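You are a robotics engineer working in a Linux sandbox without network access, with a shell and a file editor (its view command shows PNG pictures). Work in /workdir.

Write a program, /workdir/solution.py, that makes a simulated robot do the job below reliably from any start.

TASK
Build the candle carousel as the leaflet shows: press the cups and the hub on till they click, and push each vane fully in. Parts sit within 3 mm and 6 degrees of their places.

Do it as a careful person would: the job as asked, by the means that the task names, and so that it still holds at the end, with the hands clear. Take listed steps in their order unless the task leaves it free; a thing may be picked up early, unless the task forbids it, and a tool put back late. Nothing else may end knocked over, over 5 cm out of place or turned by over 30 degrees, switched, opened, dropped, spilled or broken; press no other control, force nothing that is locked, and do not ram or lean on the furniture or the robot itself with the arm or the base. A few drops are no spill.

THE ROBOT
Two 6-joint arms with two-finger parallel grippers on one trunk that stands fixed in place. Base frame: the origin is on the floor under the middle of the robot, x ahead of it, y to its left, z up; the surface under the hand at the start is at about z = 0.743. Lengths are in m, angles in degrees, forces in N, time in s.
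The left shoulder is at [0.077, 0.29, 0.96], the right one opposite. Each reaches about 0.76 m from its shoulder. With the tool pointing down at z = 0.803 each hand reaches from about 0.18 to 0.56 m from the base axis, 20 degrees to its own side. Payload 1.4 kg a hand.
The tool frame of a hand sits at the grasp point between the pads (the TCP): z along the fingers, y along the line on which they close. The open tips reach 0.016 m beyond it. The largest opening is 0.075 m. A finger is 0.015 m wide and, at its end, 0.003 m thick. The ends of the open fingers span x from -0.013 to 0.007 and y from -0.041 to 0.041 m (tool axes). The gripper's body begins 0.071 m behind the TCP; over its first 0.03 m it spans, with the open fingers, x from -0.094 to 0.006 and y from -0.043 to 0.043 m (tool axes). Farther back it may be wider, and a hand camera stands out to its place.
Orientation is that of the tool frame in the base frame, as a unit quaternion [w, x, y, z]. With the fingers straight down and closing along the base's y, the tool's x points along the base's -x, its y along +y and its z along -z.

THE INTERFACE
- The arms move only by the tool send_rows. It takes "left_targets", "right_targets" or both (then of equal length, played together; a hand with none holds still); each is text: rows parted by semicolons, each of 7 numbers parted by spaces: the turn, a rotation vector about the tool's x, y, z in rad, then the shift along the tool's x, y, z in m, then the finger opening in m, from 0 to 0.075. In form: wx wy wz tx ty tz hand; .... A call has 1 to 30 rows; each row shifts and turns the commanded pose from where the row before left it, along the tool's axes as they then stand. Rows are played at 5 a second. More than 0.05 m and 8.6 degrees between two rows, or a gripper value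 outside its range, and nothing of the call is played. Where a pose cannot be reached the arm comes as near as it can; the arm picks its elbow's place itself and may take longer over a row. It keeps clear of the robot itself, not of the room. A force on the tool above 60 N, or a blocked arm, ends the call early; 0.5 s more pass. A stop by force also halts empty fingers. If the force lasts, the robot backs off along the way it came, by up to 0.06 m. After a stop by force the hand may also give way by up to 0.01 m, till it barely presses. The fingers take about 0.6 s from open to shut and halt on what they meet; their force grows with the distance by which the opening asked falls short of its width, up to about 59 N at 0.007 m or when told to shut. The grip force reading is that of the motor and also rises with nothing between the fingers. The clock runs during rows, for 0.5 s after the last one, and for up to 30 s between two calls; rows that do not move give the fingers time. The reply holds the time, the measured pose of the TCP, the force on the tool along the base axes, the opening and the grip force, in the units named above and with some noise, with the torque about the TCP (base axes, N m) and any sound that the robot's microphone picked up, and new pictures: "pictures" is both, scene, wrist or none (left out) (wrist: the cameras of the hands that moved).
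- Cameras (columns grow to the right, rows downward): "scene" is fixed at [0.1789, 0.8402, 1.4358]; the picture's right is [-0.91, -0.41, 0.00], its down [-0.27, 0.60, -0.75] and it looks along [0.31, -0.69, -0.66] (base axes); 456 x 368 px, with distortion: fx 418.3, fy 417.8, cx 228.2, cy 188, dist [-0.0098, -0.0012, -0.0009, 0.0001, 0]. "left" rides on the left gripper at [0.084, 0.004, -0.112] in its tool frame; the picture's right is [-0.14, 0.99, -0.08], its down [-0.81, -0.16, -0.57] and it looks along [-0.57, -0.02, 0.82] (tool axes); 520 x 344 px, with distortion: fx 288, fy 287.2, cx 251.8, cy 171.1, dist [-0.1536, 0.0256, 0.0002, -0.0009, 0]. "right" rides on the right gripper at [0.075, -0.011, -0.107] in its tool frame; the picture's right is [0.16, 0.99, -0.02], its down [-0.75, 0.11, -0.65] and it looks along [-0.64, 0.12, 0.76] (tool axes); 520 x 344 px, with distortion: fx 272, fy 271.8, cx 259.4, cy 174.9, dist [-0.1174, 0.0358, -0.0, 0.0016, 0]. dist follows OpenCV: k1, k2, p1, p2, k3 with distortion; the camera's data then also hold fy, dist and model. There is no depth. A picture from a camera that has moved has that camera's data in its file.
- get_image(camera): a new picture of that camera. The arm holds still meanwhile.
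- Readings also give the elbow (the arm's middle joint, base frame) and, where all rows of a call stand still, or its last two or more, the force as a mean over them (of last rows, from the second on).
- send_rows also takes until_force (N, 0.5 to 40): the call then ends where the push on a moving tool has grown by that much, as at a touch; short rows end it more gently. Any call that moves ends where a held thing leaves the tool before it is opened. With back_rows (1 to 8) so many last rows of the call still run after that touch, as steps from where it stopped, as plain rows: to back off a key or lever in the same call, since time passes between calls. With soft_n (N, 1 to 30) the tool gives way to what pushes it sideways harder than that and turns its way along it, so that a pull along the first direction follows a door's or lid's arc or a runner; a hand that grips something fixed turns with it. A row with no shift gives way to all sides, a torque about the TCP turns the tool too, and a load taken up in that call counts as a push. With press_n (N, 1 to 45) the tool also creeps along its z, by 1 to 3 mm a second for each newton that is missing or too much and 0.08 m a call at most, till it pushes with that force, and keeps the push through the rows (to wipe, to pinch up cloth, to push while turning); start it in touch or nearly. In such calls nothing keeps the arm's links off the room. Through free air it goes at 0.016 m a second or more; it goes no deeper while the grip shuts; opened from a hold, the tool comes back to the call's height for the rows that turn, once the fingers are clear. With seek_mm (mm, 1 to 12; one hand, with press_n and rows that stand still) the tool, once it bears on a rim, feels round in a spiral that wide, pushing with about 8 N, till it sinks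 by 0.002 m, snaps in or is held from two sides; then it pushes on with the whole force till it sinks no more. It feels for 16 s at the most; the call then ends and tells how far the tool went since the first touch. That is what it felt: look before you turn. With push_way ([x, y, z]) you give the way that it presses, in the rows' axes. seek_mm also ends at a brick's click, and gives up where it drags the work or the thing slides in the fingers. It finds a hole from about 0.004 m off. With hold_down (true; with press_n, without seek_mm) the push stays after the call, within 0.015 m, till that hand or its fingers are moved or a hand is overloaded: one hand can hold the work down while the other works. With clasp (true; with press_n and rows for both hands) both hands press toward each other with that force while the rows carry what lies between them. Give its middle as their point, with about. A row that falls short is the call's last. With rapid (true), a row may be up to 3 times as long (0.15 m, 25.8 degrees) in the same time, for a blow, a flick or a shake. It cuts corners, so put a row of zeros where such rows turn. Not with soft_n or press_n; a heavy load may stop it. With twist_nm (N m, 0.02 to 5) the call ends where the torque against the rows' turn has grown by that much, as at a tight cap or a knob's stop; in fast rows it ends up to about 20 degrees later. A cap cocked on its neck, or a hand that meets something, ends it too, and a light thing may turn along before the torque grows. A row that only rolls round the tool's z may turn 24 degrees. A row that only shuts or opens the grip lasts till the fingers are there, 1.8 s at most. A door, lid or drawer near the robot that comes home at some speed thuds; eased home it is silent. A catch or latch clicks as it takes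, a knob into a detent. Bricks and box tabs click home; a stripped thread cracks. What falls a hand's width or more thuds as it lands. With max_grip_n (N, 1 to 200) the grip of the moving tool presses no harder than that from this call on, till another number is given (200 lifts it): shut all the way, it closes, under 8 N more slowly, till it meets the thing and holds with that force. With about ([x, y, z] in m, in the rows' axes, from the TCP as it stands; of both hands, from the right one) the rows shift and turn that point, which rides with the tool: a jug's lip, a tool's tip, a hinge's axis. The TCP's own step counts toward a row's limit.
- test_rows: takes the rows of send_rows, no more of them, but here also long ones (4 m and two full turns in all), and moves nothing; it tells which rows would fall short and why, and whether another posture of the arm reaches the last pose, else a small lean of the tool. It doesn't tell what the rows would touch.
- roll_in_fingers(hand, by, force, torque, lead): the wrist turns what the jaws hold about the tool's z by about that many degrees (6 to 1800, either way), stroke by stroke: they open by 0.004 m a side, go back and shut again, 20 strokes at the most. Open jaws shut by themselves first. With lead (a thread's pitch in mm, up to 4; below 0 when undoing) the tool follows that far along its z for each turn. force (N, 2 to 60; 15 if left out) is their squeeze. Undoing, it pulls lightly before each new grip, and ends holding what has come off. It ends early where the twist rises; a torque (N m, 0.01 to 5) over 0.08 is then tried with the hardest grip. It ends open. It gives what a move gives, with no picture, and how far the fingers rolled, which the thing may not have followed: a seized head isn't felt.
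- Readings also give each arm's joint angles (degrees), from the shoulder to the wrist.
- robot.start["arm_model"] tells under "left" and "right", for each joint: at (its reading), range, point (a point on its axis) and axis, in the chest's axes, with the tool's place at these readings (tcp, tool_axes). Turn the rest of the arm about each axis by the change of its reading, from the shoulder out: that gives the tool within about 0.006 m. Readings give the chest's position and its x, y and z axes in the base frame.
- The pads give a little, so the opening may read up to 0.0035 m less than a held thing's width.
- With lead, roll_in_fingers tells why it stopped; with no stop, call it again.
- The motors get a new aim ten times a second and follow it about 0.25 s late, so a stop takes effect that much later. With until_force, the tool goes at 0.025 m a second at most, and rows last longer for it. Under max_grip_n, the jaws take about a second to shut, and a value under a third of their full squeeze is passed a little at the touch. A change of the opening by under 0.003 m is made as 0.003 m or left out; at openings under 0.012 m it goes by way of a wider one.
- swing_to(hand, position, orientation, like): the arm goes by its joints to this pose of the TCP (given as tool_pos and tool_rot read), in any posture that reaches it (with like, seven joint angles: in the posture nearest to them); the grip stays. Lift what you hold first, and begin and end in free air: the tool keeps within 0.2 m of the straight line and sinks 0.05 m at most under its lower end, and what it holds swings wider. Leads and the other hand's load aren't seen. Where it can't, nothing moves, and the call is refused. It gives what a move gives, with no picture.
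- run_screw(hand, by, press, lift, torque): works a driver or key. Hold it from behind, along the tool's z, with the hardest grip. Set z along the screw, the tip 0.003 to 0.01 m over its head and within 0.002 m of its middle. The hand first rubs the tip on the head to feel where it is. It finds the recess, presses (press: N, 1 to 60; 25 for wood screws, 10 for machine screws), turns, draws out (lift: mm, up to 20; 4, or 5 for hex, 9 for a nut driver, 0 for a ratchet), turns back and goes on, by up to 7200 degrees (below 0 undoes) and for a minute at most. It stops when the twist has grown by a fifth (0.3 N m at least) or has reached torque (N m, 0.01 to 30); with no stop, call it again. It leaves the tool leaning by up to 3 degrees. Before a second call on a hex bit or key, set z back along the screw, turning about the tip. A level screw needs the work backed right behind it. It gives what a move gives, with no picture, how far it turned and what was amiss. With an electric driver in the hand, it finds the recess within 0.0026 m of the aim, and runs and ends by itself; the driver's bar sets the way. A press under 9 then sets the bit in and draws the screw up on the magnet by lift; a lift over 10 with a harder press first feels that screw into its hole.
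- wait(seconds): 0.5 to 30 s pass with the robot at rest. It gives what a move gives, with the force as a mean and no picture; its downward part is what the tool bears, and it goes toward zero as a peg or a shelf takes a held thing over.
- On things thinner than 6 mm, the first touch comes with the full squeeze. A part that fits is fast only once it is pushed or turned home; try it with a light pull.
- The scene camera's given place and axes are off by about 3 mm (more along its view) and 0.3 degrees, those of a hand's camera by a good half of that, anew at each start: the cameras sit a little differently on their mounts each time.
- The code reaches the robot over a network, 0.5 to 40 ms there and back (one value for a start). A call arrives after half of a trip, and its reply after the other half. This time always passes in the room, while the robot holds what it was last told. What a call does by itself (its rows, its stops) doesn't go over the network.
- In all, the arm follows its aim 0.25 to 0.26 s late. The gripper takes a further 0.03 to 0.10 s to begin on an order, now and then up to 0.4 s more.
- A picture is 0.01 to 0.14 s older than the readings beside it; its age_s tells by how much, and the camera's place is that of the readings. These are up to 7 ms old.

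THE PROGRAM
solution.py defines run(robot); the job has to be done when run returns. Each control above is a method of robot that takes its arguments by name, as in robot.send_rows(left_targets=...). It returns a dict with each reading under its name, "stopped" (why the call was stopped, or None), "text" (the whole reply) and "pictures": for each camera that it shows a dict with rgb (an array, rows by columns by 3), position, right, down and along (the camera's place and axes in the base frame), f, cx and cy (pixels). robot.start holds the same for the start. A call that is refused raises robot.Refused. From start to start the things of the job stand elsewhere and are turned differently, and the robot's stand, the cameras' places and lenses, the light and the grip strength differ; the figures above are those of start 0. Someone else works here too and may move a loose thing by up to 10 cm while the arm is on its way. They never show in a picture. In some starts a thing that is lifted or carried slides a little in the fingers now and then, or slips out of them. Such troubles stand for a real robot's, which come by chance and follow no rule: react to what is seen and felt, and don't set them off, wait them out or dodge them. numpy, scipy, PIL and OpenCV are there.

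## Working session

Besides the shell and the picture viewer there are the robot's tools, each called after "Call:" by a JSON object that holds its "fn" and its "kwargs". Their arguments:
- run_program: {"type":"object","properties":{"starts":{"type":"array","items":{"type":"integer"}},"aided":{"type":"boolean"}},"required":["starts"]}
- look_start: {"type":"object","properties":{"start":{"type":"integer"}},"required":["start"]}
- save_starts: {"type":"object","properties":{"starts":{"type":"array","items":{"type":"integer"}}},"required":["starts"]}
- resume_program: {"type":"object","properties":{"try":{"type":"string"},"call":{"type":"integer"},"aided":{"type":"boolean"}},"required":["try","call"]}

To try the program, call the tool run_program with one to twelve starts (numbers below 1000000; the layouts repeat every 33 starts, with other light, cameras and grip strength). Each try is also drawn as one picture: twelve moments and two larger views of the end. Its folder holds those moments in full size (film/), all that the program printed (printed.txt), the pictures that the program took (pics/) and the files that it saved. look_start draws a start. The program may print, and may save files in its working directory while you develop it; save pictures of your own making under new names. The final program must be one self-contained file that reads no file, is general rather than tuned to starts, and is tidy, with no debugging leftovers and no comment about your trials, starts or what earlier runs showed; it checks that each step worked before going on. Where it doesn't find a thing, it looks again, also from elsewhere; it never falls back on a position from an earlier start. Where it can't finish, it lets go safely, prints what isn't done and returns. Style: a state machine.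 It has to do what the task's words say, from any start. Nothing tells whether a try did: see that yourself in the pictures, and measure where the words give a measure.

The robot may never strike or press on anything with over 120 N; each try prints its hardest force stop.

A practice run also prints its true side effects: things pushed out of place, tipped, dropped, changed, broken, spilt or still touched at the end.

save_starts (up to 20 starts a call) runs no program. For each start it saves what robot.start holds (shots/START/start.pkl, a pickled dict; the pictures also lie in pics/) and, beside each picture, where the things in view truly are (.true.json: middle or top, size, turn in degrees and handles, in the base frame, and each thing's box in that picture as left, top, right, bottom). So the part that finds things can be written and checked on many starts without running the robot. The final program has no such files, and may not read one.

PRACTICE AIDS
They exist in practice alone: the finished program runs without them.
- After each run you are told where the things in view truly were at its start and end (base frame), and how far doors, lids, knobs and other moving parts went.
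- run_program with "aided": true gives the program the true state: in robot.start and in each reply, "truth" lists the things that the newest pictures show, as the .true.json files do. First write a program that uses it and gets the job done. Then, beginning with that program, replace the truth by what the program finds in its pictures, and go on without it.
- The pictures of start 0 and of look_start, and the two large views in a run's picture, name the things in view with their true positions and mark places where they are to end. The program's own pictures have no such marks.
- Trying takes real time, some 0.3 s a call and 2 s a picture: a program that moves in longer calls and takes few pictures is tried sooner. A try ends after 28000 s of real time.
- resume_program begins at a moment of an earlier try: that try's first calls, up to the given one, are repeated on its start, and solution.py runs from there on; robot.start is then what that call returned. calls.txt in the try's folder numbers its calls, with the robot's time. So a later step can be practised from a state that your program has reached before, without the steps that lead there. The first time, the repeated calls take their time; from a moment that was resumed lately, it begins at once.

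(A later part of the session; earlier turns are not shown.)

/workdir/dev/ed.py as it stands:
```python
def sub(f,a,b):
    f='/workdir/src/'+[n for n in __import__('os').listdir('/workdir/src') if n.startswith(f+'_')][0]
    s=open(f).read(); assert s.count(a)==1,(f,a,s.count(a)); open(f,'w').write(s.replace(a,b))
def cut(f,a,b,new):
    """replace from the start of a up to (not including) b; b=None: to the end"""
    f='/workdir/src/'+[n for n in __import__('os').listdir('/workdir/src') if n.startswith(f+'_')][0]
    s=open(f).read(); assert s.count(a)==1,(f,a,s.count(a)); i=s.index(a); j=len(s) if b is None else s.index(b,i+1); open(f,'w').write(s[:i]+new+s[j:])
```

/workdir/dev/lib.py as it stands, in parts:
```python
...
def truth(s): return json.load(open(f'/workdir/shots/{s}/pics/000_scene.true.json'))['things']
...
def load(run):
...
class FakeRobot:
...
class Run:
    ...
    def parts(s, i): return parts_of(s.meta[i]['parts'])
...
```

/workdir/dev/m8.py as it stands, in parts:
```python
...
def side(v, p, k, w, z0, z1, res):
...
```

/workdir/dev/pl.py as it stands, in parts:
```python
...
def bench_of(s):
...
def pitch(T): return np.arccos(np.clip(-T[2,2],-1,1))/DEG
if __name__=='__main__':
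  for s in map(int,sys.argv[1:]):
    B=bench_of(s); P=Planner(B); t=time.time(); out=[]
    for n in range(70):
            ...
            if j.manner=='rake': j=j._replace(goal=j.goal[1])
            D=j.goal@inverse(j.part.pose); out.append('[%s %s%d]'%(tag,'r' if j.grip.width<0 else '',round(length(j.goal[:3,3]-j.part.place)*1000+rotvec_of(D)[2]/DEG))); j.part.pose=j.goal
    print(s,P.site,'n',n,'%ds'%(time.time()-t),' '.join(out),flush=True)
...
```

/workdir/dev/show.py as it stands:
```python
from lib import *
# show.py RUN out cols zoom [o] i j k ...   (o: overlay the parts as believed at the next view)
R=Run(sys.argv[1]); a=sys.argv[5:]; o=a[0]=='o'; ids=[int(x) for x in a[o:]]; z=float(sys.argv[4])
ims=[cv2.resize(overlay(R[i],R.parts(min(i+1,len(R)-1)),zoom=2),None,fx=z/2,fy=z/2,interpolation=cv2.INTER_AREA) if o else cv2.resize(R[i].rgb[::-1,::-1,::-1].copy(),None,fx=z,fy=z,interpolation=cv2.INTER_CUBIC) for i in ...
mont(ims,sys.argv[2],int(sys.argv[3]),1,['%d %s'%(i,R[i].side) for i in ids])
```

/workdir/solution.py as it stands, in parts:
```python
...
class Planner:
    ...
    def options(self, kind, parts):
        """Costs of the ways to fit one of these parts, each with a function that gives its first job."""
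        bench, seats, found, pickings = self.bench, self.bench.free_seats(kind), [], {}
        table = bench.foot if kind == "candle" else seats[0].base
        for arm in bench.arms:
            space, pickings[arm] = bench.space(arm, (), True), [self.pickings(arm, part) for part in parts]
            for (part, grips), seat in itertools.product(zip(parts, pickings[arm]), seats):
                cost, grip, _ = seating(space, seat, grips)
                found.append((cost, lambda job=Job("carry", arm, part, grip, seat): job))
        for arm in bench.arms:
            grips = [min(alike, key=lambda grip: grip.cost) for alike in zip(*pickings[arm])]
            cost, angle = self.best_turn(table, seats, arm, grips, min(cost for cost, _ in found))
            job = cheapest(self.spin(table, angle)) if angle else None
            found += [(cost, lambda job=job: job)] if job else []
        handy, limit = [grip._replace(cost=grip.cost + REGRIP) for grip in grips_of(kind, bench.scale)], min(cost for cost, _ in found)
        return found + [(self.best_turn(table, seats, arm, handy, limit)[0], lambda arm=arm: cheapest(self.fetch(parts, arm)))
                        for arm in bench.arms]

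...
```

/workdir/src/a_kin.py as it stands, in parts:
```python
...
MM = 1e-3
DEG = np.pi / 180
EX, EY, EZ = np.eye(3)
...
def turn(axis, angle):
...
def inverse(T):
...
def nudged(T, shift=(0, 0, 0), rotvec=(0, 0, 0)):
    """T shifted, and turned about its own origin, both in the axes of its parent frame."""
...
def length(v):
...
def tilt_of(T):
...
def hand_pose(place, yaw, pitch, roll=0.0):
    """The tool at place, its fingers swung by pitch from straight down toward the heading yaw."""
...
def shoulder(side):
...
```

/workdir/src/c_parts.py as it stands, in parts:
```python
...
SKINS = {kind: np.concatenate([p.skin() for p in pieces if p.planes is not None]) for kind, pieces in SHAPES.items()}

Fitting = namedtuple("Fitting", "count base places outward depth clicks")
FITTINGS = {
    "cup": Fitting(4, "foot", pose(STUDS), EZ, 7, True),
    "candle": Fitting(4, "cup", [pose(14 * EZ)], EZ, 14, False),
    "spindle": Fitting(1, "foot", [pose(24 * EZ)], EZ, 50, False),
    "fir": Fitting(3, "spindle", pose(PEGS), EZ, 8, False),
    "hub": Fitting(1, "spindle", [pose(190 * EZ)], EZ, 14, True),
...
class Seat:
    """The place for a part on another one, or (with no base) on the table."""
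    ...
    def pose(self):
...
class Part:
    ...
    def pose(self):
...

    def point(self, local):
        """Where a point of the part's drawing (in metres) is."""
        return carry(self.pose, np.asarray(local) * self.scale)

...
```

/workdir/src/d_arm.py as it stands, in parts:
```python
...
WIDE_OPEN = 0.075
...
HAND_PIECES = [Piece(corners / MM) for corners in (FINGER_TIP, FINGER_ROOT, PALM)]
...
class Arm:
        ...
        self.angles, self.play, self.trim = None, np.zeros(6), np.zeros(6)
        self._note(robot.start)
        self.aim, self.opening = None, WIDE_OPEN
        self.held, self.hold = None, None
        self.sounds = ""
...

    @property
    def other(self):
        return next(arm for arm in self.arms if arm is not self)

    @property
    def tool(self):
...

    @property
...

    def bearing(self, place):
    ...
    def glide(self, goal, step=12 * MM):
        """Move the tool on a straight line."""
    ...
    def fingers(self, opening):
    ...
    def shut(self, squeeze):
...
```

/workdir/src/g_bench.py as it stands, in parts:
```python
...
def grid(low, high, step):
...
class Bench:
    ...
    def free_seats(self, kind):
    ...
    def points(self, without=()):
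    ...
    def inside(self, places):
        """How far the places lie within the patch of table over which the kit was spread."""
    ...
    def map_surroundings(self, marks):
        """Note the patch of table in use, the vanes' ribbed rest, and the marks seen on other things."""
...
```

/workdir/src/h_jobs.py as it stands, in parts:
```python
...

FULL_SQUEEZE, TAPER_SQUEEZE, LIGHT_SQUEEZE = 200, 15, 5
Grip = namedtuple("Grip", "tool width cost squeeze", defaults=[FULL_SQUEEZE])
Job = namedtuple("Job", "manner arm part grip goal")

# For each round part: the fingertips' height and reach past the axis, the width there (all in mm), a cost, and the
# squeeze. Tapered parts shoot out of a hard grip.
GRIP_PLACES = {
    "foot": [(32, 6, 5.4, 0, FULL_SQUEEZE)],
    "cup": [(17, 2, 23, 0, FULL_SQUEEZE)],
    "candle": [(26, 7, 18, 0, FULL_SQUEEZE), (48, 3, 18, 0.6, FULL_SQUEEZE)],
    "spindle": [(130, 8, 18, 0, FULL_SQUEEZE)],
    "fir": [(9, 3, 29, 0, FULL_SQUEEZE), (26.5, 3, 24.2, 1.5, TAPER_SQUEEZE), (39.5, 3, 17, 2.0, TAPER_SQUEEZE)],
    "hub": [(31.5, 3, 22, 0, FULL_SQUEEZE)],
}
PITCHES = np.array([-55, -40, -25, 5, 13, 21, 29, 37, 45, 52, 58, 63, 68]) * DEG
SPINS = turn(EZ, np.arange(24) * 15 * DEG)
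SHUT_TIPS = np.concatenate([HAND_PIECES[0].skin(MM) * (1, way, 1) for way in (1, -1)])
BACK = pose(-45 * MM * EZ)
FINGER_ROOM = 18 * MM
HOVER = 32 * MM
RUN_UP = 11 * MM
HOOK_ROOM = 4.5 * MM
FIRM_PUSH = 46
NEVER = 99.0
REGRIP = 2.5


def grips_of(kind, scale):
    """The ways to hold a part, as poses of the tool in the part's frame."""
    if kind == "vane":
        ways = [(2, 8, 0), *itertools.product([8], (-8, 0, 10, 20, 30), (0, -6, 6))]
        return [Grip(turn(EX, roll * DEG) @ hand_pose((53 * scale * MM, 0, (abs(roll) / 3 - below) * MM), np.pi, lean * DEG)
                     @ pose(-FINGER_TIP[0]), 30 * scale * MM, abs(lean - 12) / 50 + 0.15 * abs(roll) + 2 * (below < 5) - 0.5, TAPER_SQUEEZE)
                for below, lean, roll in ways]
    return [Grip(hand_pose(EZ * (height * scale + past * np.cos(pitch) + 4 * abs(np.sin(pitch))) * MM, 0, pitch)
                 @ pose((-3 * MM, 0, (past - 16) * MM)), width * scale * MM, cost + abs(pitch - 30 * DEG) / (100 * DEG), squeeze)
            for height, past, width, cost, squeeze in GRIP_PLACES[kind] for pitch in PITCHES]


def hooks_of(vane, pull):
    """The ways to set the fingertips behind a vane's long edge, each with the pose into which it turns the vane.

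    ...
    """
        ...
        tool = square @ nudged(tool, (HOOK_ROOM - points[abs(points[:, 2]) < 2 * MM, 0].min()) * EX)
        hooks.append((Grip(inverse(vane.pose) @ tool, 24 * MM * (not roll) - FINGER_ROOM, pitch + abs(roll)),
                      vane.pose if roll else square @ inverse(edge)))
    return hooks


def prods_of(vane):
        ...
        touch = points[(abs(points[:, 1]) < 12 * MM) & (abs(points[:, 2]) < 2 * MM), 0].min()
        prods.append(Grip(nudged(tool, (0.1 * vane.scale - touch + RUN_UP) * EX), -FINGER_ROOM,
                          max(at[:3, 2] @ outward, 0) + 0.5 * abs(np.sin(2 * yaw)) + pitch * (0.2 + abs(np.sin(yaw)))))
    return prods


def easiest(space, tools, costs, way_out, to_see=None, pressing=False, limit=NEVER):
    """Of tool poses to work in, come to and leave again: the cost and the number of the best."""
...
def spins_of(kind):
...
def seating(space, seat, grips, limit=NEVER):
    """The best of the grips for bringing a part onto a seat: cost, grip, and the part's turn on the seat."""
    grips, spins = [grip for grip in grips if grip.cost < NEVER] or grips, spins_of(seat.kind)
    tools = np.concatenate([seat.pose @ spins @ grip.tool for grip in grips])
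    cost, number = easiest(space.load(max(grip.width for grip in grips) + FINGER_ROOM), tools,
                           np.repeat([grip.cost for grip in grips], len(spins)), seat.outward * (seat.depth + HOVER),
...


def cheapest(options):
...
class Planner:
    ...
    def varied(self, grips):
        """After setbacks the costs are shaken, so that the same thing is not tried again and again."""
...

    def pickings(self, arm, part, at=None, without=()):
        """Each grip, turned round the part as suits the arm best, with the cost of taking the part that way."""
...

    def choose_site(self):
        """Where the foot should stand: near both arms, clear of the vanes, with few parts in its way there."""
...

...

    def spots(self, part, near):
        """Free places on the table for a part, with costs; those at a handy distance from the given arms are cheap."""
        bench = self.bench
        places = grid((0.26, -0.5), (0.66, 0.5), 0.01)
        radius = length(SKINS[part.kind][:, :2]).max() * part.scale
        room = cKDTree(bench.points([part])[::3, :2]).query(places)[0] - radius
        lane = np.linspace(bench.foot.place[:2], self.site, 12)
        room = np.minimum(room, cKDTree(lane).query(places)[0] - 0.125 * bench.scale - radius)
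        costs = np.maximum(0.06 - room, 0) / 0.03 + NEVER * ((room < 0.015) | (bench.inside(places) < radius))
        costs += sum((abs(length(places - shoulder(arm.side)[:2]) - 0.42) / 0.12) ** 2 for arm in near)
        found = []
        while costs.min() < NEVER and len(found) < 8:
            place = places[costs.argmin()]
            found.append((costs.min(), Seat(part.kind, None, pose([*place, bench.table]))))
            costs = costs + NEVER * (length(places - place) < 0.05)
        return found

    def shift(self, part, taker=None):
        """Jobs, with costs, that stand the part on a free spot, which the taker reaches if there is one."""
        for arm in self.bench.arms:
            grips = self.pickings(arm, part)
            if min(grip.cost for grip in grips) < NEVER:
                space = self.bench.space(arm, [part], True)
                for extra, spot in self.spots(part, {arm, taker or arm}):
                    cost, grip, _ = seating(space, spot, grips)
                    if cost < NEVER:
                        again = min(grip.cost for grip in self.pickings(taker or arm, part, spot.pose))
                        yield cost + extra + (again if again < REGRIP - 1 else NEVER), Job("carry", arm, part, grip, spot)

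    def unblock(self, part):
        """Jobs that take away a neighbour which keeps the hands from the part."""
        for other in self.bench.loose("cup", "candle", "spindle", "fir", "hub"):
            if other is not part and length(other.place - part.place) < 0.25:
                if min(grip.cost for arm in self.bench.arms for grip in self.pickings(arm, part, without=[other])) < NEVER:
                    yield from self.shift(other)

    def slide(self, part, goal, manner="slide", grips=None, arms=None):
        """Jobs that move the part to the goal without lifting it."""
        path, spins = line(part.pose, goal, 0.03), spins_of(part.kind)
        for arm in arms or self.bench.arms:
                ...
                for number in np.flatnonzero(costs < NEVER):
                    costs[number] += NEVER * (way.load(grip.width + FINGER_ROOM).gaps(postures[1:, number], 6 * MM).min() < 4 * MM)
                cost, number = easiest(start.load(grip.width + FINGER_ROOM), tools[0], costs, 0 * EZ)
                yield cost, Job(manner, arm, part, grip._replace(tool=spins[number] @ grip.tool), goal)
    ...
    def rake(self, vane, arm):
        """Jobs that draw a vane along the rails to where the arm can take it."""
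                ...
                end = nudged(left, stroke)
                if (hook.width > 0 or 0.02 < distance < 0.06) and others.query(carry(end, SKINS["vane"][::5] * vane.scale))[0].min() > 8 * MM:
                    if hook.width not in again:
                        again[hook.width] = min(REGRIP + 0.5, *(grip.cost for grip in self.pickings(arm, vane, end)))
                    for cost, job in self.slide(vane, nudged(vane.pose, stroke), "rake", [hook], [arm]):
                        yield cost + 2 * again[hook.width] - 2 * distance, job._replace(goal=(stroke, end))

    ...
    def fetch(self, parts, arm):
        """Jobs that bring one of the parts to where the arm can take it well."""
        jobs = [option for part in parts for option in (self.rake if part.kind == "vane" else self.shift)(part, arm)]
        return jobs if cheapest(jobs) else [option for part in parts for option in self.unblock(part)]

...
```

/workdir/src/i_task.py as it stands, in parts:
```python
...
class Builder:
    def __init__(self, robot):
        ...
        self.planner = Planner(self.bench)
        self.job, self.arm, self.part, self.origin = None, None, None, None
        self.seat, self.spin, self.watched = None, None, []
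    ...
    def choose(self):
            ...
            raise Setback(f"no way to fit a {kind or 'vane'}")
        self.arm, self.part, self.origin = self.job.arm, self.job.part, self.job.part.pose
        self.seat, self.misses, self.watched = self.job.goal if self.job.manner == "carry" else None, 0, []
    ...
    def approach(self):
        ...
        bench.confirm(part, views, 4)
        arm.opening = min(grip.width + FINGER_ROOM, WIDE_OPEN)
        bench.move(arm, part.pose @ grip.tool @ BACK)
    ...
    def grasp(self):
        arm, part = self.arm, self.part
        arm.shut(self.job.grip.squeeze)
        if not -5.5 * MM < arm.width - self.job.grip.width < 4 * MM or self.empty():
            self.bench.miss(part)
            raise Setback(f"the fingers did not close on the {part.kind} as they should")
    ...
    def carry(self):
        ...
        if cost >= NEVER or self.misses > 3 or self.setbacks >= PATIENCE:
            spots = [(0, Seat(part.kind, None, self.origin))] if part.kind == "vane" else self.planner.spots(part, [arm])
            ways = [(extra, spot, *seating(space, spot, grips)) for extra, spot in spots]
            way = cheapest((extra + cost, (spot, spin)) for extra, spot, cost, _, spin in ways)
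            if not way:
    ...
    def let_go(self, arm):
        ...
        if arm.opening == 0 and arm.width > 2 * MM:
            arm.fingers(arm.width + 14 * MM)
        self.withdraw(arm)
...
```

```bash
cd /workdir/dev && cp -r ../src ../tmp/src_044 && cat > _e.py <<'E'
from ed import *
cut('h','FULL_SQUEEZE, TAPER_SQUEEZE, LIGHT_SQUEEZE =','def hooks_of','''FULL_SQUEEZE, TAPER_SQUEEZE, LIGHT_SQUEEZE = 200, 15, 5
Job = namedtuple("Job", "manner arm part grip goal")


class Grip(namedtuple("Grip", "tool width cost squeeze room sink", defaults=[FULL_SQUEEZE, 18 * MM, 0.0])):
    """A way to hold a part. The tool's pose is in the part's frame; from there it may sink onto the support."""

    @property
    def opening(self):
        return self.width + self.room


# For each round part: the fingertips' height and reach past the axis, the width there (all in mm), a cost, and the
# squeeze. Tapered parts shoot out of a hard grip.
GRIP_PLACES = {
    "foot": [(32, 6, 5.4, 0, FULL_SQUEEZE)],
    "cup": [(17, 2, 23, 0, FULL_SQUEEZE)],
    "candle": [(26, 7, 18, 0, FULL_SQUEEZE), (48, 3, 18, 0.6, FULL_SQUEEZE)],
    "spindle": [(130, 8, 18, 0, FULL_SQUEEZE)],
    "fir": [(9, 3, 29, 0, FULL_SQUEEZE), (26.5, 3, 24.2, 1.5, TAPER_SQUEEZE), (39.5, 3, 17, 2.0, TAPER_SQUEEZE)],
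    "hub": [(31.5, 3, 22, 0, FULL_SQUEEZE)],
}
PITCHES = np.array([-55, -40, -25, 5, 13, 21, 29, 37, 45, 52, 58, 63, 68]) * DEG
# The height and the width at which a fallen part is taken from any side.
WAISTS = {"cup": (13.5, 36), "candle": (42, 18), "spindle": (110, 18), "fir": (17, 29), "hub": (39, 22)}
SPINS = turn(EZ, np.arange(24) * 15 * DEG)
SHUT_TIPS = np.concatenate([HAND_PIECES[0].skin(MM) * (1, way, 1) for way in (1, -1)])
BACK = pose(-45 * MM * EZ)
HOVER = 32 * MM
RUN_UP = 11 * MM
HOOK_ROOM = 4.5 * MM
FIRM_PUSH = 46
NEVER = 99.0
REGRIP = 2.5


def corner_grips(scale, yaw):
    """Grips across a vane where it is widest, the hand looking toward the heading yaw."""
    return [Grip(hand_pose(np.array((86 * scale, 0, 3 + 3 * abs(lean))) * MM, yaw, lean) @ pose(np.array((-2.5 - 4 * lean, 0, -16)) * MM),
                 43.5 * scale * MM, 4 * (lean - 8 * DEG) ** 2 - 1.3, room=9 * MM, sink=8 * MM) for lean in np.arange(-16, 33, 8) * DEG]


def grips_of(kind, scale):
    """The grips with which a part can be fitted."""
    if kind == "vane":
        return corner_grips(scale, np.pi)
    return [Grip(hand_pose(EZ * (height * scale + past * np.cos(pitch) + 4 * abs(np.sin(pitch))) * MM, 0, pitch)
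                 @ pose((-3 * MM, 0, (past - 16) * MM)), width * scale * MM, cost + abs(pitch - 30 * DEG) / (100 * DEG), squeeze)
            for height, past, width, cost, squeeze in GRIP_PLACES[kind] for pitch in PITCHES]


def spare_grips(part):
    """Further grips, for moving a part that lies awkwardly."""
    if part.kind == "vane":
        return corner_grips(part.scale, 0)
    height, width = np.multiply(WAISTS[part.kind], part.scale * MM)
    return [Grip(hand_pose(height * EZ, 0, pitch) @ pose((-2 * MM, 0, -12 * MM)), width, 0.5)
            for pitch in np.arange(-180, 180, 8) * DEG if part.fallen and abs(abs(pitch) - tilt_of(part.pose)) < 55 * DEG]


''')
sub('h','''24 * MM * (not roll) - FINGER_ROOM, pitch + abs(roll)),
                      vane.pose if roll else square @ inverse(edge)))''','''0.0, pitch + abs(roll), room=24 * MM * (not roll)),
                      vane.pose if roll else square @ inverse(edge)))''')
sub('h','''* EX), -FINGER_ROOM,
                          max(at[:3, 2] @ outward, 0) + 0.5 * abs(np.sin(2 * yaw)) + pitch * (0.2 + abs(np.sin(yaw)))))''','''* EX), 0.0,
                          max(at[:3, 2] @ outward, 0) + 0.5 * abs(np.sin(2 * yaw)) + pitch * (0.2 + abs(np.sin(yaw))), room=0.0))''')
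sub('h','''    tools = np.concatenate([seat.pose @ spins @ grip.tool for grip in grips])
    cost, number = easiest(space.load(max(grip.width for grip in grips) + FINGER_ROOM), tools,''','''    tools = np.concatenate([nudged(seat.pose, 3 * MM * EZ * (not seat.base)) @ spins @ grip.tool for grip in grips])
    cost, number = easiest(space.load(max(grip.opening for grip in grips)), tools,''')
cut('h','    def pickings(self','    def choose_site','''    def pickings(self, arm, part, at=None, without=(), spare=()):
        """Each grip, turned round the part as suits the arm best, with the cost of taking the part that way."""
        space, spins, found = self.bench.space(arm, [part, *without], True), spins_of(part.kind), []
        for grip in self.varied([*grips_of(part.kind, part.scale), *spare]):
            tools = (part.pose if at is None else at) @ spins @ grip.tool
            cost, number = easiest(space.load(grip.opening), tools, grip.cost + 2 * abs(tools[:, 2, 1]), 20 * MM * EZ)
            found.append(grip._replace(tool=spins[number] @ grip.tool, cost=cost))
        return found

''')
cut('h','    def spots(self','    def unblock','''    def spots(self, part, near):
        """Free places on the table for a part, with costs; those at a handy distance from the given arms are cheap."""
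        bench = self.bench
        places, skin = grid((0.26, -0.5), (0.66, 0.5), 0.01), SKINS[part.kind] - SKINS[part.kind].mean(0)
        radius = length(skin[:, :2 + part.fallen]).max() * part.scale
        room = cKDTree(bench.points([part])[::3, :2]).query(places)[0] - radius
        lane = np.linspace(bench.foot.place[:2], bench.foot.place[:2] if self.site is None else self.site, 12)
        room = np.minimum(room, cKDTree(lane).query(places)[0] - 0.125 * bench.scale - radius)
        costs = np.maximum(0.06 - room, 0) / 0.03 + NEVER * ((room < 0.015) | (bench.inside(places) < min(radius, 0.04)))
        costs += sum((abs(length(places - shoulder(arm.side)[:2]) - 0.42) / 0.12) ** 2 for arm in near)
        for _ in range(8):
            place = places[costs.argmin()]
            if costs.min() < NEVER:
                yield costs.min(), np.array([*place, bench.table])
            costs = costs + NEVER * (length(places - place) < 0.05)

    def berths(self, part, arm, taker):
        """Seats on the table, with costs. A fallen part that cannot be stood up at once is laid crosswise before the taker."""
        tilts = [tilt for tilt in RESTING_TILTS[part.kind] if tilt * DEG < tilt_of(part.pose) + 25 * DEG]
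        for (cost, place), (stage, tilt) in itertools.product(self.spots(part, {arm, taker}), enumerate(tilts)):
            for yaw in (100, 140, 180, 220, 260) if part.kind == "vane" else (90, 270) if tilt else (0,):
                at = pose(place, EZ * (taker.bearing(place) + yaw * DEG)) @ resting_pose(part.kind, tilt * DEG, part.scale)
                yield cost + 2 * REGRIP * stage, Seat(part.kind, None, at)

    def shift(self, part, taker=None):
        """Jobs, with costs, that put the part on a free spot, which the taker reaches if there is one."""
        least = NEVER
        for arm in self.bench.arms:
            grips, space = self.pickings(arm, part, spare=spare_grips(part)), self.bench.space(arm, [part], True)
            for extra, berth in self.berths(part, arm, taker or arm) if min(grip.cost for grip in grips) < NEVER else ():
                cost, grip, _ = seating(space, berth, grips, least - extra)
                if cost + extra < least:
                    spare = spare_grips(part) if tilt_of(berth.pose) > DEG else ()
                    again = min(grip.cost for grip in self.pickings(taker or arm, part, berth.pose, spare=spare))
                    if again < (NEVER if spare else REGRIP - 1):
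                        least = min(least, cost + extra + max(again, 0))
                        yield cost + extra + max(again, 0), Job("carry", arm, part, grip, berth)

''')
sub('h','way.load(grip.width + FINGER_ROOM)','way.load(grip.opening)')
sub('h','start.load(grip.width + FINGER_ROOM)','start.load(grip.opening)')
sub('h','if (hook.width > 0 or','if (hook.room or')
sub('h','''if hook.width not in again:
                        again[hook.width] =''','''if hook.room not in again:
                        again[hook.room] =''')
sub('h','2 * again[hook.width]','2 * again[hook.room]')
sub('h','''        jobs = [option for part in parts for option in (self.rake if part.kind == "vane" else self.shift)(part, arm)]
''','''        jobs = [option for part in parts for option in self.shift(part, arm)]
        jobs += [option for part in parts if part.kind == "vane" for option in self.rake(part, arm)]
''')
sub('c','''Fitting = namedtuple(''','''RESTING_TILTS = {"cup": (0, 60, 116, 180), "candle": (0, 90), "spindle": (0, 106), "fir": (0, 105), "hub": (0, 90), "vane": (0,)}


def resting_pose(kind, tilt, scale):
    """The pose of a part that lies tilted so, with its middle over the origin."""
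    skin = carry(turn(EY, tilt), SKINS[kind]) * scale
    return pose([*-skin.mean(0)[:2], -skin[:, 2].min()], EY * tilt)


Fitting = namedtuple(''')
sub('c','''    def point(self, local):''','''    @property
    def fallen(self):
        return bool(tilt_of(self.pose) > 20 * DEG)

    def point(self, local):''')
sub('i','''        self.job, self.arm, self.part, self.origin = None, None, None, None''','''        self.job, self.arm, self.part = None, None, None''')
sub('i','self.arm, self.part, self.origin = self.job.arm, self.job.part, self.job.part.pose','self.arm, self.part = self.job.arm, self.job.part')
sub('i','min(grip.width + FINGER_ROOM, WIDE_OPEN)','grip.opening')
sub('i','''        arm, part = self.arm, self.part
        arm.shut(self.job.grip.squeeze)''','''        arm, part = self.arm, self.part
        if self.job.grip.sink:
            arm.glide(nudged(part.pose @ self.job.grip.tool, -self.job.grip.sink * EZ), 2 * MM)
        arm.shut(self.job.grip.squeeze)''')
sub('i','''            spots = [(0, Seat(part.kind, None, self.origin))] if part.kind == "vane" else self.planner.spots(part, [arm])
            ways = [(extra, spot, *seating(space, spot, grips)) for extra, spot in spots]
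            way = cheapest((extra + cost, (spot, spin)) for extra, spot, cost, _, spin in ways)''','''            ways = [(extra, berth, *seating(space, berth, grips)) for extra, berth in self.planner.berths(part, arm, arm)]
            way = cheapest((extra + cost, (berth, spin)) for extra, berth, cost, _, spin in ways)''')
sub('i','arm.fingers(arm.width + 14 * MM)','arm.fingers(arm.width + min(self.job.grip.room + MM, 14 * MM))')
E
python _e.py && grep -n FINGER_ROOM ../src/*.py; cat > pv.py <<'E'
from pl import *
# vane phase only, on scenes made from the truth files of all layouts
def vane_bench(s):
    T=truth(s); V=[t for t in T if 'vane' in t['name']]; F=[t for t in T if 'foot' in t['name']][0]; k=V[0]['size'][0]*10
    B=Bench(FakeRobot(s)); B.table=V[0]['centre'][2]-16*MM; B.scale=k; B.unseen_height=0; B.foot=Part('foot',pose([*F['centre'][:2],B.table]),k)
    B.parts=[B.foot]+[Part('vane',pose(t['centre'],EZ*t['yaw']*DEG)@pose(-0.05*k*EX),k) for t in V]
    B.parts+=[Part(n,pose([*t['centre'][:2],B.table]),k) for t in T for n in ('cup','fir','spindle','red candle') if n in t['name'] for n in [n.split()[-1]]]
    B.map_surroundings(np.random.rand(20,3)+5); P=Planner(B); P.site=P.choose_site(); B.foot.pose=pose([*P.site,B.table]); B.parts=B.parts[:7]
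    for kind in list(FITTINGS)[:-1]:
        for seat in B.free_seats(kind): p=Part(kind,seat.pose,k); p.seat=seat; seat.part=p; B.parts.append(p)
    return B,P
if __name__=='__main__':
  for s in map(int,sys.argv[1:]): play(s,*vane_bench(s))
E
python - <<'E'
s=open('/workdir/dev/pl.py').read()
s=s.replace('''if __name__=='__main__':
  for s in map(int,sys.argv[1:]):
    B=bench_of(s); P=Planner(B); t=time.time(); out=[]''','''def play(s,B,P):
    t=time.time(); out=[]''').replace("'r' if j.grip.width<0 else ''","'r' if not j.grip.opening else ''")
s+='''if __name__=='__main__':
  for s in map(int,sys.argv[1:]): B=bench_of(s); play(s,B,Planner(B))
'''
open('/workdir/dev/pl.py','w').write(s)
E
export OMP_NUM_THREADS=1; (timeout 550 python pv.py $(seq 0 2 32) > /tmp/a.txt 2>&1 &  timeout 550 python pv.py $(seq 1 2 31) > /tmp/b.txt 2>&1; wait); cat /tmp/a.txt /tmp/b.txt | sed 's/van/v/g' | grep -v prods
```

```text
0 [0.45 0.04] n 10 3s Lv16 Lv8 [Lhub29 30] Lv16 [Lhub29 60] Lv16 [Lhub29 60] Lv16 [Lhub29 45] Lv24
2 [ 0.46 -0.09] n 12 9s Lv0:1.1 >Lv0 Rv8 [Lv30 87] [Rhub29 30] Lv16 [Rhub29 60] Lv16 [Rhub29 60] Lv16 [Rhub29 75] Lv0:1.5
4 [0.4  0.05] n 12 13s Lv16 Lv0:1.3 [Lv30 106] [Lhub29 30] Lv16 [Lhub29 60] Lv16 [Lhub29 60] Lv16 [Lv35 106] [Lhub29 60] Lv16
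6 [ 0.42 -0.12] n 14 19s Lv8 [Lv30 46] >Lv8 Rv16 [Lv50 106] Lv32:1.4 [Rhub29 75] Lv24 [Lv35 46] [Rhub29 60] Lv24 [Lv50 106] [Rhub29 60] Lv24
8 [ 0.4  -0.01] n 11 4s Lv8 [Lhub29 30] Lv8 >Lv0 Rv16 [Rhub29 45] Lv16 [Lhub29 60] Lv16 [Lhub29 60] Lv16
10 [0.45 0.06] n 12 14s Lv16 Lv0 [Lv35 107] [Lhub29 30] Lv16 [Lhub29 60] Lv16 [Lhub29 60] Lv16 [Lv35 104] [Lhub29 60] Lv16
12 [ 0.46 -0.07] n 14 21s Lv8 [Lv30 47] Lv0:1.5 [Lv45 107] [Rhub29 30] Lv16 [Rhub29 45] Lv24 [Lv25 27] [Rhub29 60] Lv24 [Lv45 107] [Rhub29 60] Lv24
14 [ 0.45 -0.08] n 13 20s Lv8 [Lv25 36] Lv32:1.7 [Lv40 106] [Rhub29 -15] Lv8 [Rhub29 -60] Lv8 [Rhub29 -60] Lv8:1.3 [Lv35 106] [Rhub29 -60] Lv8
16 [ 0.43 -0.04] n 10 3s Lv16 >Lv8 Rv16 >Lv8:1.0 Rv16 Lv32:1.5 [Rhub29 75] Lv24 [Rhub29 60] Lv24
18 [ 0.44 -0.05] n 12 15s Lv16 Lv0:1.6 [Lv25 115] [Rhub29 30] Lv16 [Rhub29 45] Lv24 [Rhub29 60] Lv24 [Lv25 105] [Rhub29 60] Lv24
20 [ 0.42 -0.13] n 15 18s Lv0 [Lv35 46] >Lv0 Rv8 [Lv50 116] [Rhub29 30] Lv8 [Rhub29 45] Lv16 [Lv30 36] [Rhub29 60] Lv24 [Lv45 116] [Rhub29 60] Lv24
22 [0.43 0.02] n 11 8s Lv16 Lv0:1.0 [Lhub29 15] Lv24 [Rhub29 60] Lv24 [Rhub29 60] Lv24 [Lv35 87] [Rhub29 60] Lv24
24 [ 0.42 -0.04] n 12 14s Lv8 >Lv8 Rv16 [Lv30 97] Lv32:1.3 >Lv8 Rv16 [Rhub29 75] Lv24 [Lv25 97] [Rhub29 60] Lv24
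26 [ 0.49 -0.03] n 14 14s Lv8 [Lv25 r55] Lv8:1.1 [Lv45 85] [Rhub37 30] Lv16 [Rhub37 45] Lv32:1.1 [Lv60 95] [Rhub37 75] Lv24 [Lv45 35] [Rhub37 60] Lv24
28 [ 0.47 -0.08] n 11 8s Lv16 Lv0:1.5 >Lv32:1.8 Rv0 [Rhub29 15] Lv24 [Rhub29 60] Lv24 [Lv20 105] [Rhub29 60] Lv24
30 [ 0.4  -0.14] n 14 19s Lv0 [Lv30 36] Rv32 [Lv45 96] [Rhub29 30] Lv8 [Rhub29 45] Lv16 [Lv25 26] [Rhub29 60] Lv16 [Lv40 96] [Rhub29 60] Lv16
32 [ 0.45 -0.11] n 15 18s Lv8:1.5 [Lv35 37] >Lv8:1.6 Rv16 [Lv50 97] >Lv16:1.8 Rv8 [Rhub29 45] Lv8 [Lv30 27] [Rhub29 30] Lv24 [Lv45 97] [Rhub29 60] Lv24
1 [0.41 0.01] n 11 13s Lv16 Lv0:1.5 [Lv35 117] >Lv8 Rv24 Lv32:1.6 [Lhub29 75] Lv24 [Lv30 117] [Rhub29 60] Lv24
3 [ 0.43 -0.13] n 12 14s Lv8 >Lv0 Rv8 [Lv30 96] Lv32:1.7 [Rhub29 75] Lv24 [Rhub29 60] Lv24 [Lv25 106] [Rhub29 60] Lv24
5 [0.46 0.03] n 14 17s Lv16 [Lv30 38] Lv8 [Lv45 97] [Lhub29 15] Lv24 [Lhub29 60] Lv24 [Lv40 38] [Lhub29 60] Lv24 [Lv55 97] [Lhub29 60] Lv24
7 [ 0.39 -0.09] n 10 3s Lv0 >Lv8 Rv16 >Lv32:1.3 Rv8 Lv24 [Lhub29 60] Lv24 [Rhub21 90] Lv8
9 [ 0.36 -0.12] n 10 9s Lv8 Rv32 [Lv20 97] Lv24 [Rhub29 60] Lv24 [Rhub29 60] Lv24 [Rhub29 75] Lv16
11 [ 0.43 -0.09] n 12 12s Lv16 >Lv8:1.3 Rv16 [Lv35 87] Lv32:1.0 [Rhub29 75] Lv24 [Rhub29 75] Lv16 [Lv35 87] [Rhub29 45] Lv24
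13 [ 0.43 -0.03] n 17 23s Lv8:1.0 [Lv35 47] >Lv0 Rv32 [Lv50 107] >Lv0:1.0 Lv32:1.0 >Lv8 [Rhub29 -75] Lv8 [Lv30 37] >Lv8 Rv32 [Lv45 97] [Rhub29 -60] >Lv8 Rv32
15 [ 0.4  -0.13] n 12 15s Lv8 >Lv8 Rv8 [Lv30 86] Lv32:1.7 [Rhub29 75] Lv24 [Rhub29 60] Lv24 [Lv25 96] [Rhub29 60] Lv16
17 [ 0.38 -0.06] n 12 13s Lv16 >Lv0:1.3 Rv16 [Lv35 87] Lv32:1.0 >Lv8 Rv16 [Rhub29 75] Lv16 [Lv35 97] [Lhub29 60] Lv16
19 [ 0.41 -0.11] n 9 2s Lv8 Rv32 >Lv24 Rv0 Lv32:1.1 [Rhub29 75] Lv16 [Rhub29 60] Lv16
21 [ 0.42 -0.05] n 10 3s Lv8 >Lv0 Rv8 >Lv0 Rv0 Lv32 [Rhub29 75] Lv24 [Rhub29 60] Lv24
23 [ 0.41 -0.02] n 15 19s Lv0 [Lv30 36] [Rhub29 -15] Lv8 [Lv45 96] >Lv8 Rv32 [Lhub29 30] Lv24 [Lv25 16] [Lhub29 60] Lv24 [Lv40 96] [Lhub29 60] Lv24
25 [ 0.44 -0.08] n 15 18s Lv0:1.2 [Lv35 38] >Lv8 Rv24 [Lv50 107] >Lv8 Lv32 >Lv16 Rv16:1.2 [Lv35 38] [Rhub29 75] Lv24 [Lv50 107] [Rhub29 60] Lv24
27 [0.45 0.08] n 12 12s Lv16 Lv8 [Lv30 97] [Lhub29 30] Lv16 [Lhub29 60] Lv16 [Lhub29 60] Lv24 [Lv35 97] [Lhub29 60] Lv16
29 [ 0.45 -0.17] n 14 20s Lv0:1.0 [Lv35 45] Rv32 [Lv50 105] [Rhub29 -45] Rv32 [Rhub29 75] Lv16 [Lv30 45] [Rhub29 45] Lv24 [Lv45 105] [Rhub29 60] Lv24
31 [ 0.36 -0.02] n 11 10s Lv16 Lv24:1.0 >Lv8:1.7 Rv16 >Lv8 Rv16 [Lhub29 75] Lv16 [Lv25 77] [Lhub29 60] Lv16
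```

```bash
cd /workdir/dev && cat > _e.py <<'E'
from ed import *
sub('h','[grip._replace(cost=grip.cost + REGRIP) for grip in grips_of(kind, bench.scale)], min(cost for cost, _ in found)','[grip._replace(cost=max(grip.cost, 0) + REGRIP) for grip in grips_of(kind, bench.scale)], min(cost for cost, _ in found)')
E
python _e.py; cd ..; cat src/*.py dev/hook.py > solution.py; echo "def run(robot): resume(robot, '036_start71/state_1024.pkl').run()" >> solution.py; cd dev; OMP_NUM_THREADS=1 python pv.py 13 25 5; grep prods /tmp/a.txt /tmp/b.txt | grep -c "SPIN\|STUCK"
```

```text
13 [ 0.43 -0.03] n 14 18s Lvan8:1.0 [Lvan35 47] Lvan0:1.9 [Lvan50 107] [Lhub29 45] Lvan0:1.1 [Lhub29 45] Lvan16 [Lvan30 37] [Lhub29 45] Lvan24 [Lvan45 97] [Rhub29 60] Lvan24
   prods l15:0.1 r15:0.1 r30:0.1 l30:0.6 r30:0.6 l60:1.3
25 [ 0.44 -0.08] n 15 18s Lvan0:1.2 [Lvan35 38] [Rhub29 -15] Lvan8:1.3 [Lvan50 107] [Rhub29 45] Lvan8 [Rhub29 45] Lvan24:1.1 [Lvan35 38] [Rhub29 60] Lvan24 [Lvan50 107] [Rhub29 60] Lvan24
   prods l15:0.1 r15:0.1 r15:0.1 l30:0.6 r30:0.6 l60:1.3
5 [0.46 0.03] n 14 16s Lvan16 [Lvan30 38] Lvan8 [Lvan45 97] [Lhub29 15] Lvan24 [Lhub29 60] Lvan24 [Lvan40 38] [Lhub29 60] Lvan24 [Lvan55 97] [Lhub29 60] Lvan24
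   prods l15:0.1 r15:0.1 r30:0.1 l15:0.3 r30:0.6 l45:1.6
0
```

Call:
{"fn": "resume_program", "kwargs": {"try": "036_start71", "call": 1024, "aided": true}}

```text
start 71: the program ran to its end; ended at 2401 s after 768 calls; force stops 0; side effects: none; picture: runs/045_start71/film.png
truly, at the start (base frame, m): carousel foot middle [0.666, 0.022, 0.774], turned 25.0 degrees; carousel spindle middle [0.661, -0.25, 0.835], turned -92.0 degrees; little fir middle [0.421, -0.122, 0.768], turned 179.0 degrees; little fir middle [0.596, 0.214, 0.768], turned -48.0 degrees; little fir middle [0.458, -0.05, 0.768], turned -172.0 degrees; red candle middle [0.36, 0.4, 0.771], turned 131.0 degrees; red candle middle [0.465, 0.594, 0.771], turned -155.0 degrees; red candle middle [0.364, 0.486, 0.771], turned 127.0 degrees; red candle middle [0.5, -0.296, 0.771], turned 120.0 degrees; fan vane middle [0.588, 0.471, 0.756], turned -103.0 degrees; fan vane middle [0.648, 0.457, 0.756], turned -103.0 degrees; fan vane middle [0.707, 0.443, 0.756], turned -103.0 degrees; fan vane middle [0.558, 0.343, 0.756], turned -103.0 degrees; fan vane middle [0.617, 0.329, 0.756], turned -103.0 degrees; fan vane middle [0.677, 0.315, 0.756], turned -103.0 degrees; candle cup middle [0.39, 0.145, 0.753], turned -165.0 degrees
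truly, at the end (base frame, m): carousel foot middle [0.457, 0.029, 0.774], turned 64.0 degrees; carousel spindle middle [0.457, 0.029, 0.858], turned -98.0 degrees; little fir middle [0.417, 0.035, 0.799], turned 123.0 degrees; little fir middle [0.482, 0.061, 0.799], turned -148.0 degrees; little fir middle [0.471, -0.008, 0.799], turned 15.0 degrees; red candle middle [0.536, 0.057, 0.801], turned 90.0 degrees; red candle middle [0.484, -0.05, 0.802], turned 132.0 degrees; red candle middle [0.377, 0.002, 0.801], turned 54.0 degrees; red candle middle [0.429, 0.109, 0.801], turned 168.0 degrees; fan vane middle [0.43, -0.033, 0.951], turned -114.0 degrees; fan vane middle [0.388, 0.022, 0.95], turned -174.0 degrees; fan vane middle [0.414, 0.088, 0.948], turned 126.0 degrees; fan vane middle [0.526, 0.037, 0.95], turned 6.0 degrees; fan vane middle [0.484, 0.091, 0.951], turned 66.0 degrees; fan vane middle [0.498, -0.027, 0.95], turned -54.0 degrees; candle cup middle [0.536, 0.057, 0.769], turned 165.0 degrees
A vane is fitted.
A vane is fitted.
A vane is fitted.
A vane is fitted.
A vane is fitted.
A vane is fitted.
Not done: 5 x vane not fully in.
```

```bash
cd /workdir/dev && python tv.py 045_start71 | cut -c1-200; grep -n "audit" ../runs/045_start71/dev.txt | grep -v fit | cut -c1-200
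```

```text
== 045_start71
|carry:vane carry sight align => 159:13.0
 => 160:0.0
insert_vane release => 158:0.7
|rake:vane release |carry:vane carry sight => -141:23.9 158:0.7
align => -142:10.5 158:1.7
 => -142:0.5 158:2.0
 => -142:0.5 158:3.0
insert_vane release => -142:1.3 158:3.9
|rake:vane release |slide:hub release => -159:4.5 -99:2.1
|carry:vane carry sight => -159:4.5 -99:2.1 141:23.9
align => -160:5.4 -99:2.1 142:11.9
 => -159:4.8 -99:3.1 141:-0.3
 => -159:4.8 -99:4.1 141:-0.3
insert_vane release => -160:6.3 -100:3.2 141:3.9
|slide:hub release => -163:6.0 -104:6.2 -44:4.3
|carry:vane carry sight => -163:6.0 -104:6.2 -44:4.3 136:23.4
align => -164:7.0 -104:6.2 -44:4.3 136:12.8
 => -164:8.0 -104:7.2 -44:5.8 136:-0.6
insert_vane release => -165:9.6 -105:7.7 -45:4.3 136:2.2
|rake:vane release |slide:hub release => -166:2.1 -107:9.5 -47:7.9 13:5.0
|carry:vane carry sight => -166:2.1 -107:9.5 -47:7.9 13:5.0 134:24.1
align => -167:1.9 -107:9.5 -47:7.9 13:5.0 133:12.1
 => -167:2.8 -107:9.5 -47:7.9 13:5.0 133:12.1
 => -167:2.8 -107:10.4 -47:8.6 12:5.8 133:0.8
insert_vane release => -168:3.6 -109:11.1 -48:8.0 12:4.8 132:1.6
|rake:vane release |rake:vane release |slide:hub release => -167:1.9 -107:4.1 -48:10.8 13:7.9 73:5.1
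|carry:vane carry sight => -167:1.9 -107:4.1 -48:10.8 13:7.9 73:5.1 134:23.4
align => -167:2.8 -107:4.1 -48:10.8 12:8.9 73:5.1 134:12.8
 => -166:2.1 -106:4.8 -47:12.9 12:10.9 72:5.7 133:-0.6
 => -166:3.1 -107:5.1 -48:12.2 12:9.9 72:5.4 134:0.1
insert_vane release => -168:4.8 -108:4.4 -47:11.5 13:9.1 73:6.0 133:3.7
audit |prod:vane prod |prod:vane => -168:5.8 -108:4.4 -48:11.5 12:8.9 73:6.3 132:3.0
prod |prod:vane => -168:1.6 -108:5.4 -48:11.5 12:8.9 73:6.3 133:5.8
prod |prod:vane => -168:2.6 -108:5.7 -49:12.3 12:8.7 72:6.6 132:8.0
prod |prod:vane => -169:3.4 -109:4.7 -49:12.3 11:9.7 72:5.7 131:9.5
prod |prod:vane => -169:4.6 -108:5.7 -49:9.5 11:9.7 72:5.7 131:9.5
prod => -172:5.9 -112:6.1 -52:10.5 8:9.0 68:6.1 128:10.5
audit |prod:vane prod |prod:vane => -171:6.0 -111:5.8 -52:11.9 7:9.8 68:6.1 128:9.1
prod |prod:vane => -172:5.9 -112:6.1 -52:11.3 7:9.8 67:6.5 128:9.9
prod |prod:vane => -172:5.9 -112:6.1 -52:11.3 8:10.0 68:6.1 128:9.9
prod => -172:7.9 -113:6.5 -53:5.7 7:8.9 67:6.5 128:11.3
audit |prod:vane prod |prod:vane => -172:6.9 -112:6.1 -51:8.3 8:10.0 68:7.4 127:10.7
prod |prod:vane => -172:7.9 -112:6.1 -52:9.1 7:9.8 67:6.5 127:10.7
prod |prod:vane => -172:7.0 -112:6.1 -51:9.7 8:10.0 68:7.1 128:11.3
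prod |prod:vane => -173:8.9 -113:6.5 -53:3.5 7:9.8 68:6.1 127:12.1
prod |prod:vane => -173:8.7 -114:6.9 -53:7.9 7:9.7 67:5.6 127:11.5
prod => -174:8.6 -114:6.9 -54:8.7 7:8.7 66:6.9 126:12.3
434:  audit t1980 c532 [10.  12.3  4.2  4.7  6.   4. ][  13.4  -46.6  133.4 -166.6 -106.6   73.4]
490:  audit t2137 c619 [0.7 7.5 7.  5.9 7.3 0. ][   9.1  -50.9  129.1 -170.9 -110.9   69.1]
530:  audit t2248 c679 [10.7  7.2  8.1  7.8  7.7  6.3][   8.3  -51.7  128.3 -171.7 -111.7   68.3]
586:  audit t2395 c765 [9.7 9.8 8.9 9.2 8.1 1.2][   7.1  -52.9  127.1 -172.9 -112.9   67.1]
```

```bash
cd /workdir/dev && sed -n 428,492p ../runs/045_start71/dev.txt | cut -c1-260
```

```text
      true vanes t1958  -168:4.8 -108:4.4 -47:11.5 13:9.1 73:6.0 133:3.7
      true vanes t1963  -168:4.8 -108:4.4 -47:11.5 13:9.1 73:6.0 133:3.7
      true vanes t1974  -168:4.8 -108:4.4 -47:11.5 13:9.1 73:6.0 133:3.7
      true vanes t1980  -168:4.8 -108:4.4 -47:11.5 13:9.1 73:6.0 133:3.7
      turn hub 0.1
      fit audit [139, 140, 141, 142] hub 0.73 [0.5 0.1 1.9] [-0.1 -0.4  0.3] vane 0.66 [10.3  1.9  2.7] [-1.4  4.   0.1] vane 0.67 [ 7.8 -9.8  4.4] [4.4 4.9 0.1] vane 0.74 [-2.4  3.2  2.2] [-2.1 -1.8 -0.4] vane 0.84 [-4.1 -1.4  2.4] [ 0.6 -2.9 -0.5] vane 0.85 
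  audit t1980 c532 [10.  12.3  4.2  4.7  6.   4. ][  13.4  -46.6  133.4 -166.6 -106.6   73.4]
choose t1980 c532 JOB prod left vane [443.4  43.7 956.5] -> [364.5 129.  957.4] pitch 15 cost 0.1
      fit confirm [] vane 0.00 [0. 0. 0.] [-0.  0. -0.]
      true vanes t1991  -168:4.8 -108:4.4 -47:11.5 13:9.1 73:6.0 133:3.7
      fit confirm [143] vane 0.68 [-2.9 -0.3 -1.3] [ 0.7  0.4 -1.8]
      true vanes t1993  -168:4.8 -108:4.4 -47:11.5 13:9.1 73:6.0 133:3.7
      fit confirm [143, 144] vane 0.61 [-1.2 -0.3 -1. ] [ 0.4  0.5 -0.8]
  approach t1994 c540 miss [-0.1 -0.2  0.6]
  prod t2002 c543 
choose t2002 c543 JOB prod right vane [437.5  25.4 956.6] -> [324.1  -0.  956.5] pitch 15 cost 0.1
      fit confirm [] vane 0.00 [0. 0. 0.] [-0.  0.  0.]
      true vanes t2012  -168:5.8 -108:4.4 -48:11.5 12:8.9 73:6.3 132:3.0
      fit confirm [145] vane 0.71 [-2.4 -1.7 -2. ] [-0.   1.7 -1.2]
      true vanes t2014  -168:5.8 -108:4.4 -48:11.5 12:8.9 73:6.3 132:3.0
      fit confirm [145, 146] vane 0.00 [1.7 0.5 0.1] [-1.1  0.2 -1. ]
  approach t2016 c552 miss [0.2 0.  0.2]
  prod t2025 c555 
choose t2025 c555 JOB prod right vane [450.2  10.5 956.3] -> [ 416.6 -100.7  956.4] pitch 15 cost 0.1
      fit confirm [] vane 0.00 [0. 0. 0.] [-0.  0.  0.]
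      true vanes t2028  -168:1.6 -108:5.4 -48:11.5 12:8.9 73:6.3 133:5.8
      fit confirm [147] vane 0.76 [ 0.1 -2.8 -1.8] [-1.2  1.9 -1.8]
      true vanes t2030  -168:1.6 -108:5.4 -48:11.5 12:8.9 73:6.3 133:5.8
      fit confirm [147, 148] vane 0.00 [0. 0. 0.] [-0. -0. -0.]
  approach t2032 c563 miss [-0.4  0.3 -0.1]
  prod t2041 c566 
choose t2041 c566 JOB prod left vane [460.8  48.  957.9] -> [492.1 152.9 958.6] pitch 15 cost 0.4
      fit confirm [] vane 0.00 [0. 0. 0.] [-0. -0.  0.]
      true vanes t2051  -168:2.6 -108:5.7 -49:12.3 12:8.7 72:6.6 132:8.0
      fit confirm [149] vane 0.91 [ 0.6  2.6 -1.8] [ 0.4 -0.2 -1. ]
      true vanes t2053  -168:2.6 -108:5.7 -49:12.3 12:8.7 72:6.6 132:8.0
      fit confirm [149, 150] vane 0.93 [ 0.8  0.1 -1.3] [ 0.  -0.1  0.1]
  approach t2056 c576 miss [-0.3  0.   0.6]
  prod t2065 c579 
choose t2065 c579 JOB prod right vane [473.4   9.7 958.6] -> [544.3 -72.  951.5] pitch 30 cost 0.7
      fit confirm [] vane 0.00 [0. 0. 0.] [ 0. -0.  0.]
      true vanes t2074  -169:3.4 -109:4.7 -49:12.3 11:9.7 72:5.7 131:9.5
      fit confirm [151] vane 0.89 [ 4.2  2.1 -5.9] [ 1.7 -1.8 -4.6]
      true vanes t2076  -169:3.4 -109:4.7 -49:12.3 11:9.7 72:5.7 131:9.5
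      fit confirm [151, 152] vane 0.86 [ 1.1  1.5 -1.4] [ 3.8 -3.   0.4]
  approach t2080 c591 miss [-0.2 -0.4 -0.5]
  prod t2090 c594 
choose t2090 c594 JOB prod left vane [480.   35.2 957. ] -> [588.6  67.7 952.8] pitch 45 cost 1.7
      fit confirm [] vane 0.00 [0. 0. 0.] [0. 0. 0.]
      true vanes t2099  -169:4.6 -108:5.7 -49:9.5 11:9.7 72:5.7 131:9.5
      fit confirm [153] vane 0.45 [ 0.4  0.6 -3. ] [-0.4 -0.2 -1.3]
      true vanes t2101  -169:4.6 -108:5.7 -49:9.5 11:9.7 72:5.7 131:9.5
      fit confirm [153, 154] vane 0.42 [ 1.4 -0.4 -0.9] [ 0.4  0.7 -1.7]
  approach t2103 c603 miss [ 0.6 -0.2  0.7]
  prod t2113 c606 
choose t2113 c606 
      true vanes t2116  -172:5.9 -112:6.1 -52:10.5 8:9.0 68:6.1 128:10.5
      true vanes t2121  -172:5.9 -112:6.1 -52:10.5 8:9.0 68:6.1 128:10.5
      true vanes t2132  -172:5.9 -112:6.1 -52:10.5 8:9.0 68:6.1 128:10.5
      true vanes t2137  -172:5.9 -112:6.1 -52:10.5 8:9.0 68:6.1 128:10.5
      turn hub -4.3
      fit audit [155, 156, 157, 158] hub 0.76 [ 0.6 -0.1  1. ] [-0.   0.1 -0.1] vane 0.46 [1.2 0.8 3. ] [ 0.1  3.5 -0.7] vane 0.48 [ 4.2 -6.8  5. ] [ 4.8  3.  -1.1] vane 0.56 [-3.9  5.2  2.3] [-5.4  1.6 -1.5] vane 0.81 [-5.3 -1.2  1.7] [ 0.5 -2.8 -1.4] vane 0.
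  audit t2137 c619 [0.7 7.5 7.  5.9 7.3 0. ][   9.1  -50.9  129.1 -170.9 -110.9   69.1]
choose t2137 c619 JOB prod left vane [443.2  46.2 956.8] -> [371.9 138.2 956. ] pitch 15 cost 0.1
      fit confirm [] vane 0.00 [0. 0. 0.] [ 0. -0. -0.]
```

```bash
cd /workdir/dev && OMP_NUM_THREADS=1 python show.py 045_start71 /workdir/tmp/a.png 3 1 o 139 141 144 146 147 148 150 152 154
```

```text
(no output)
```

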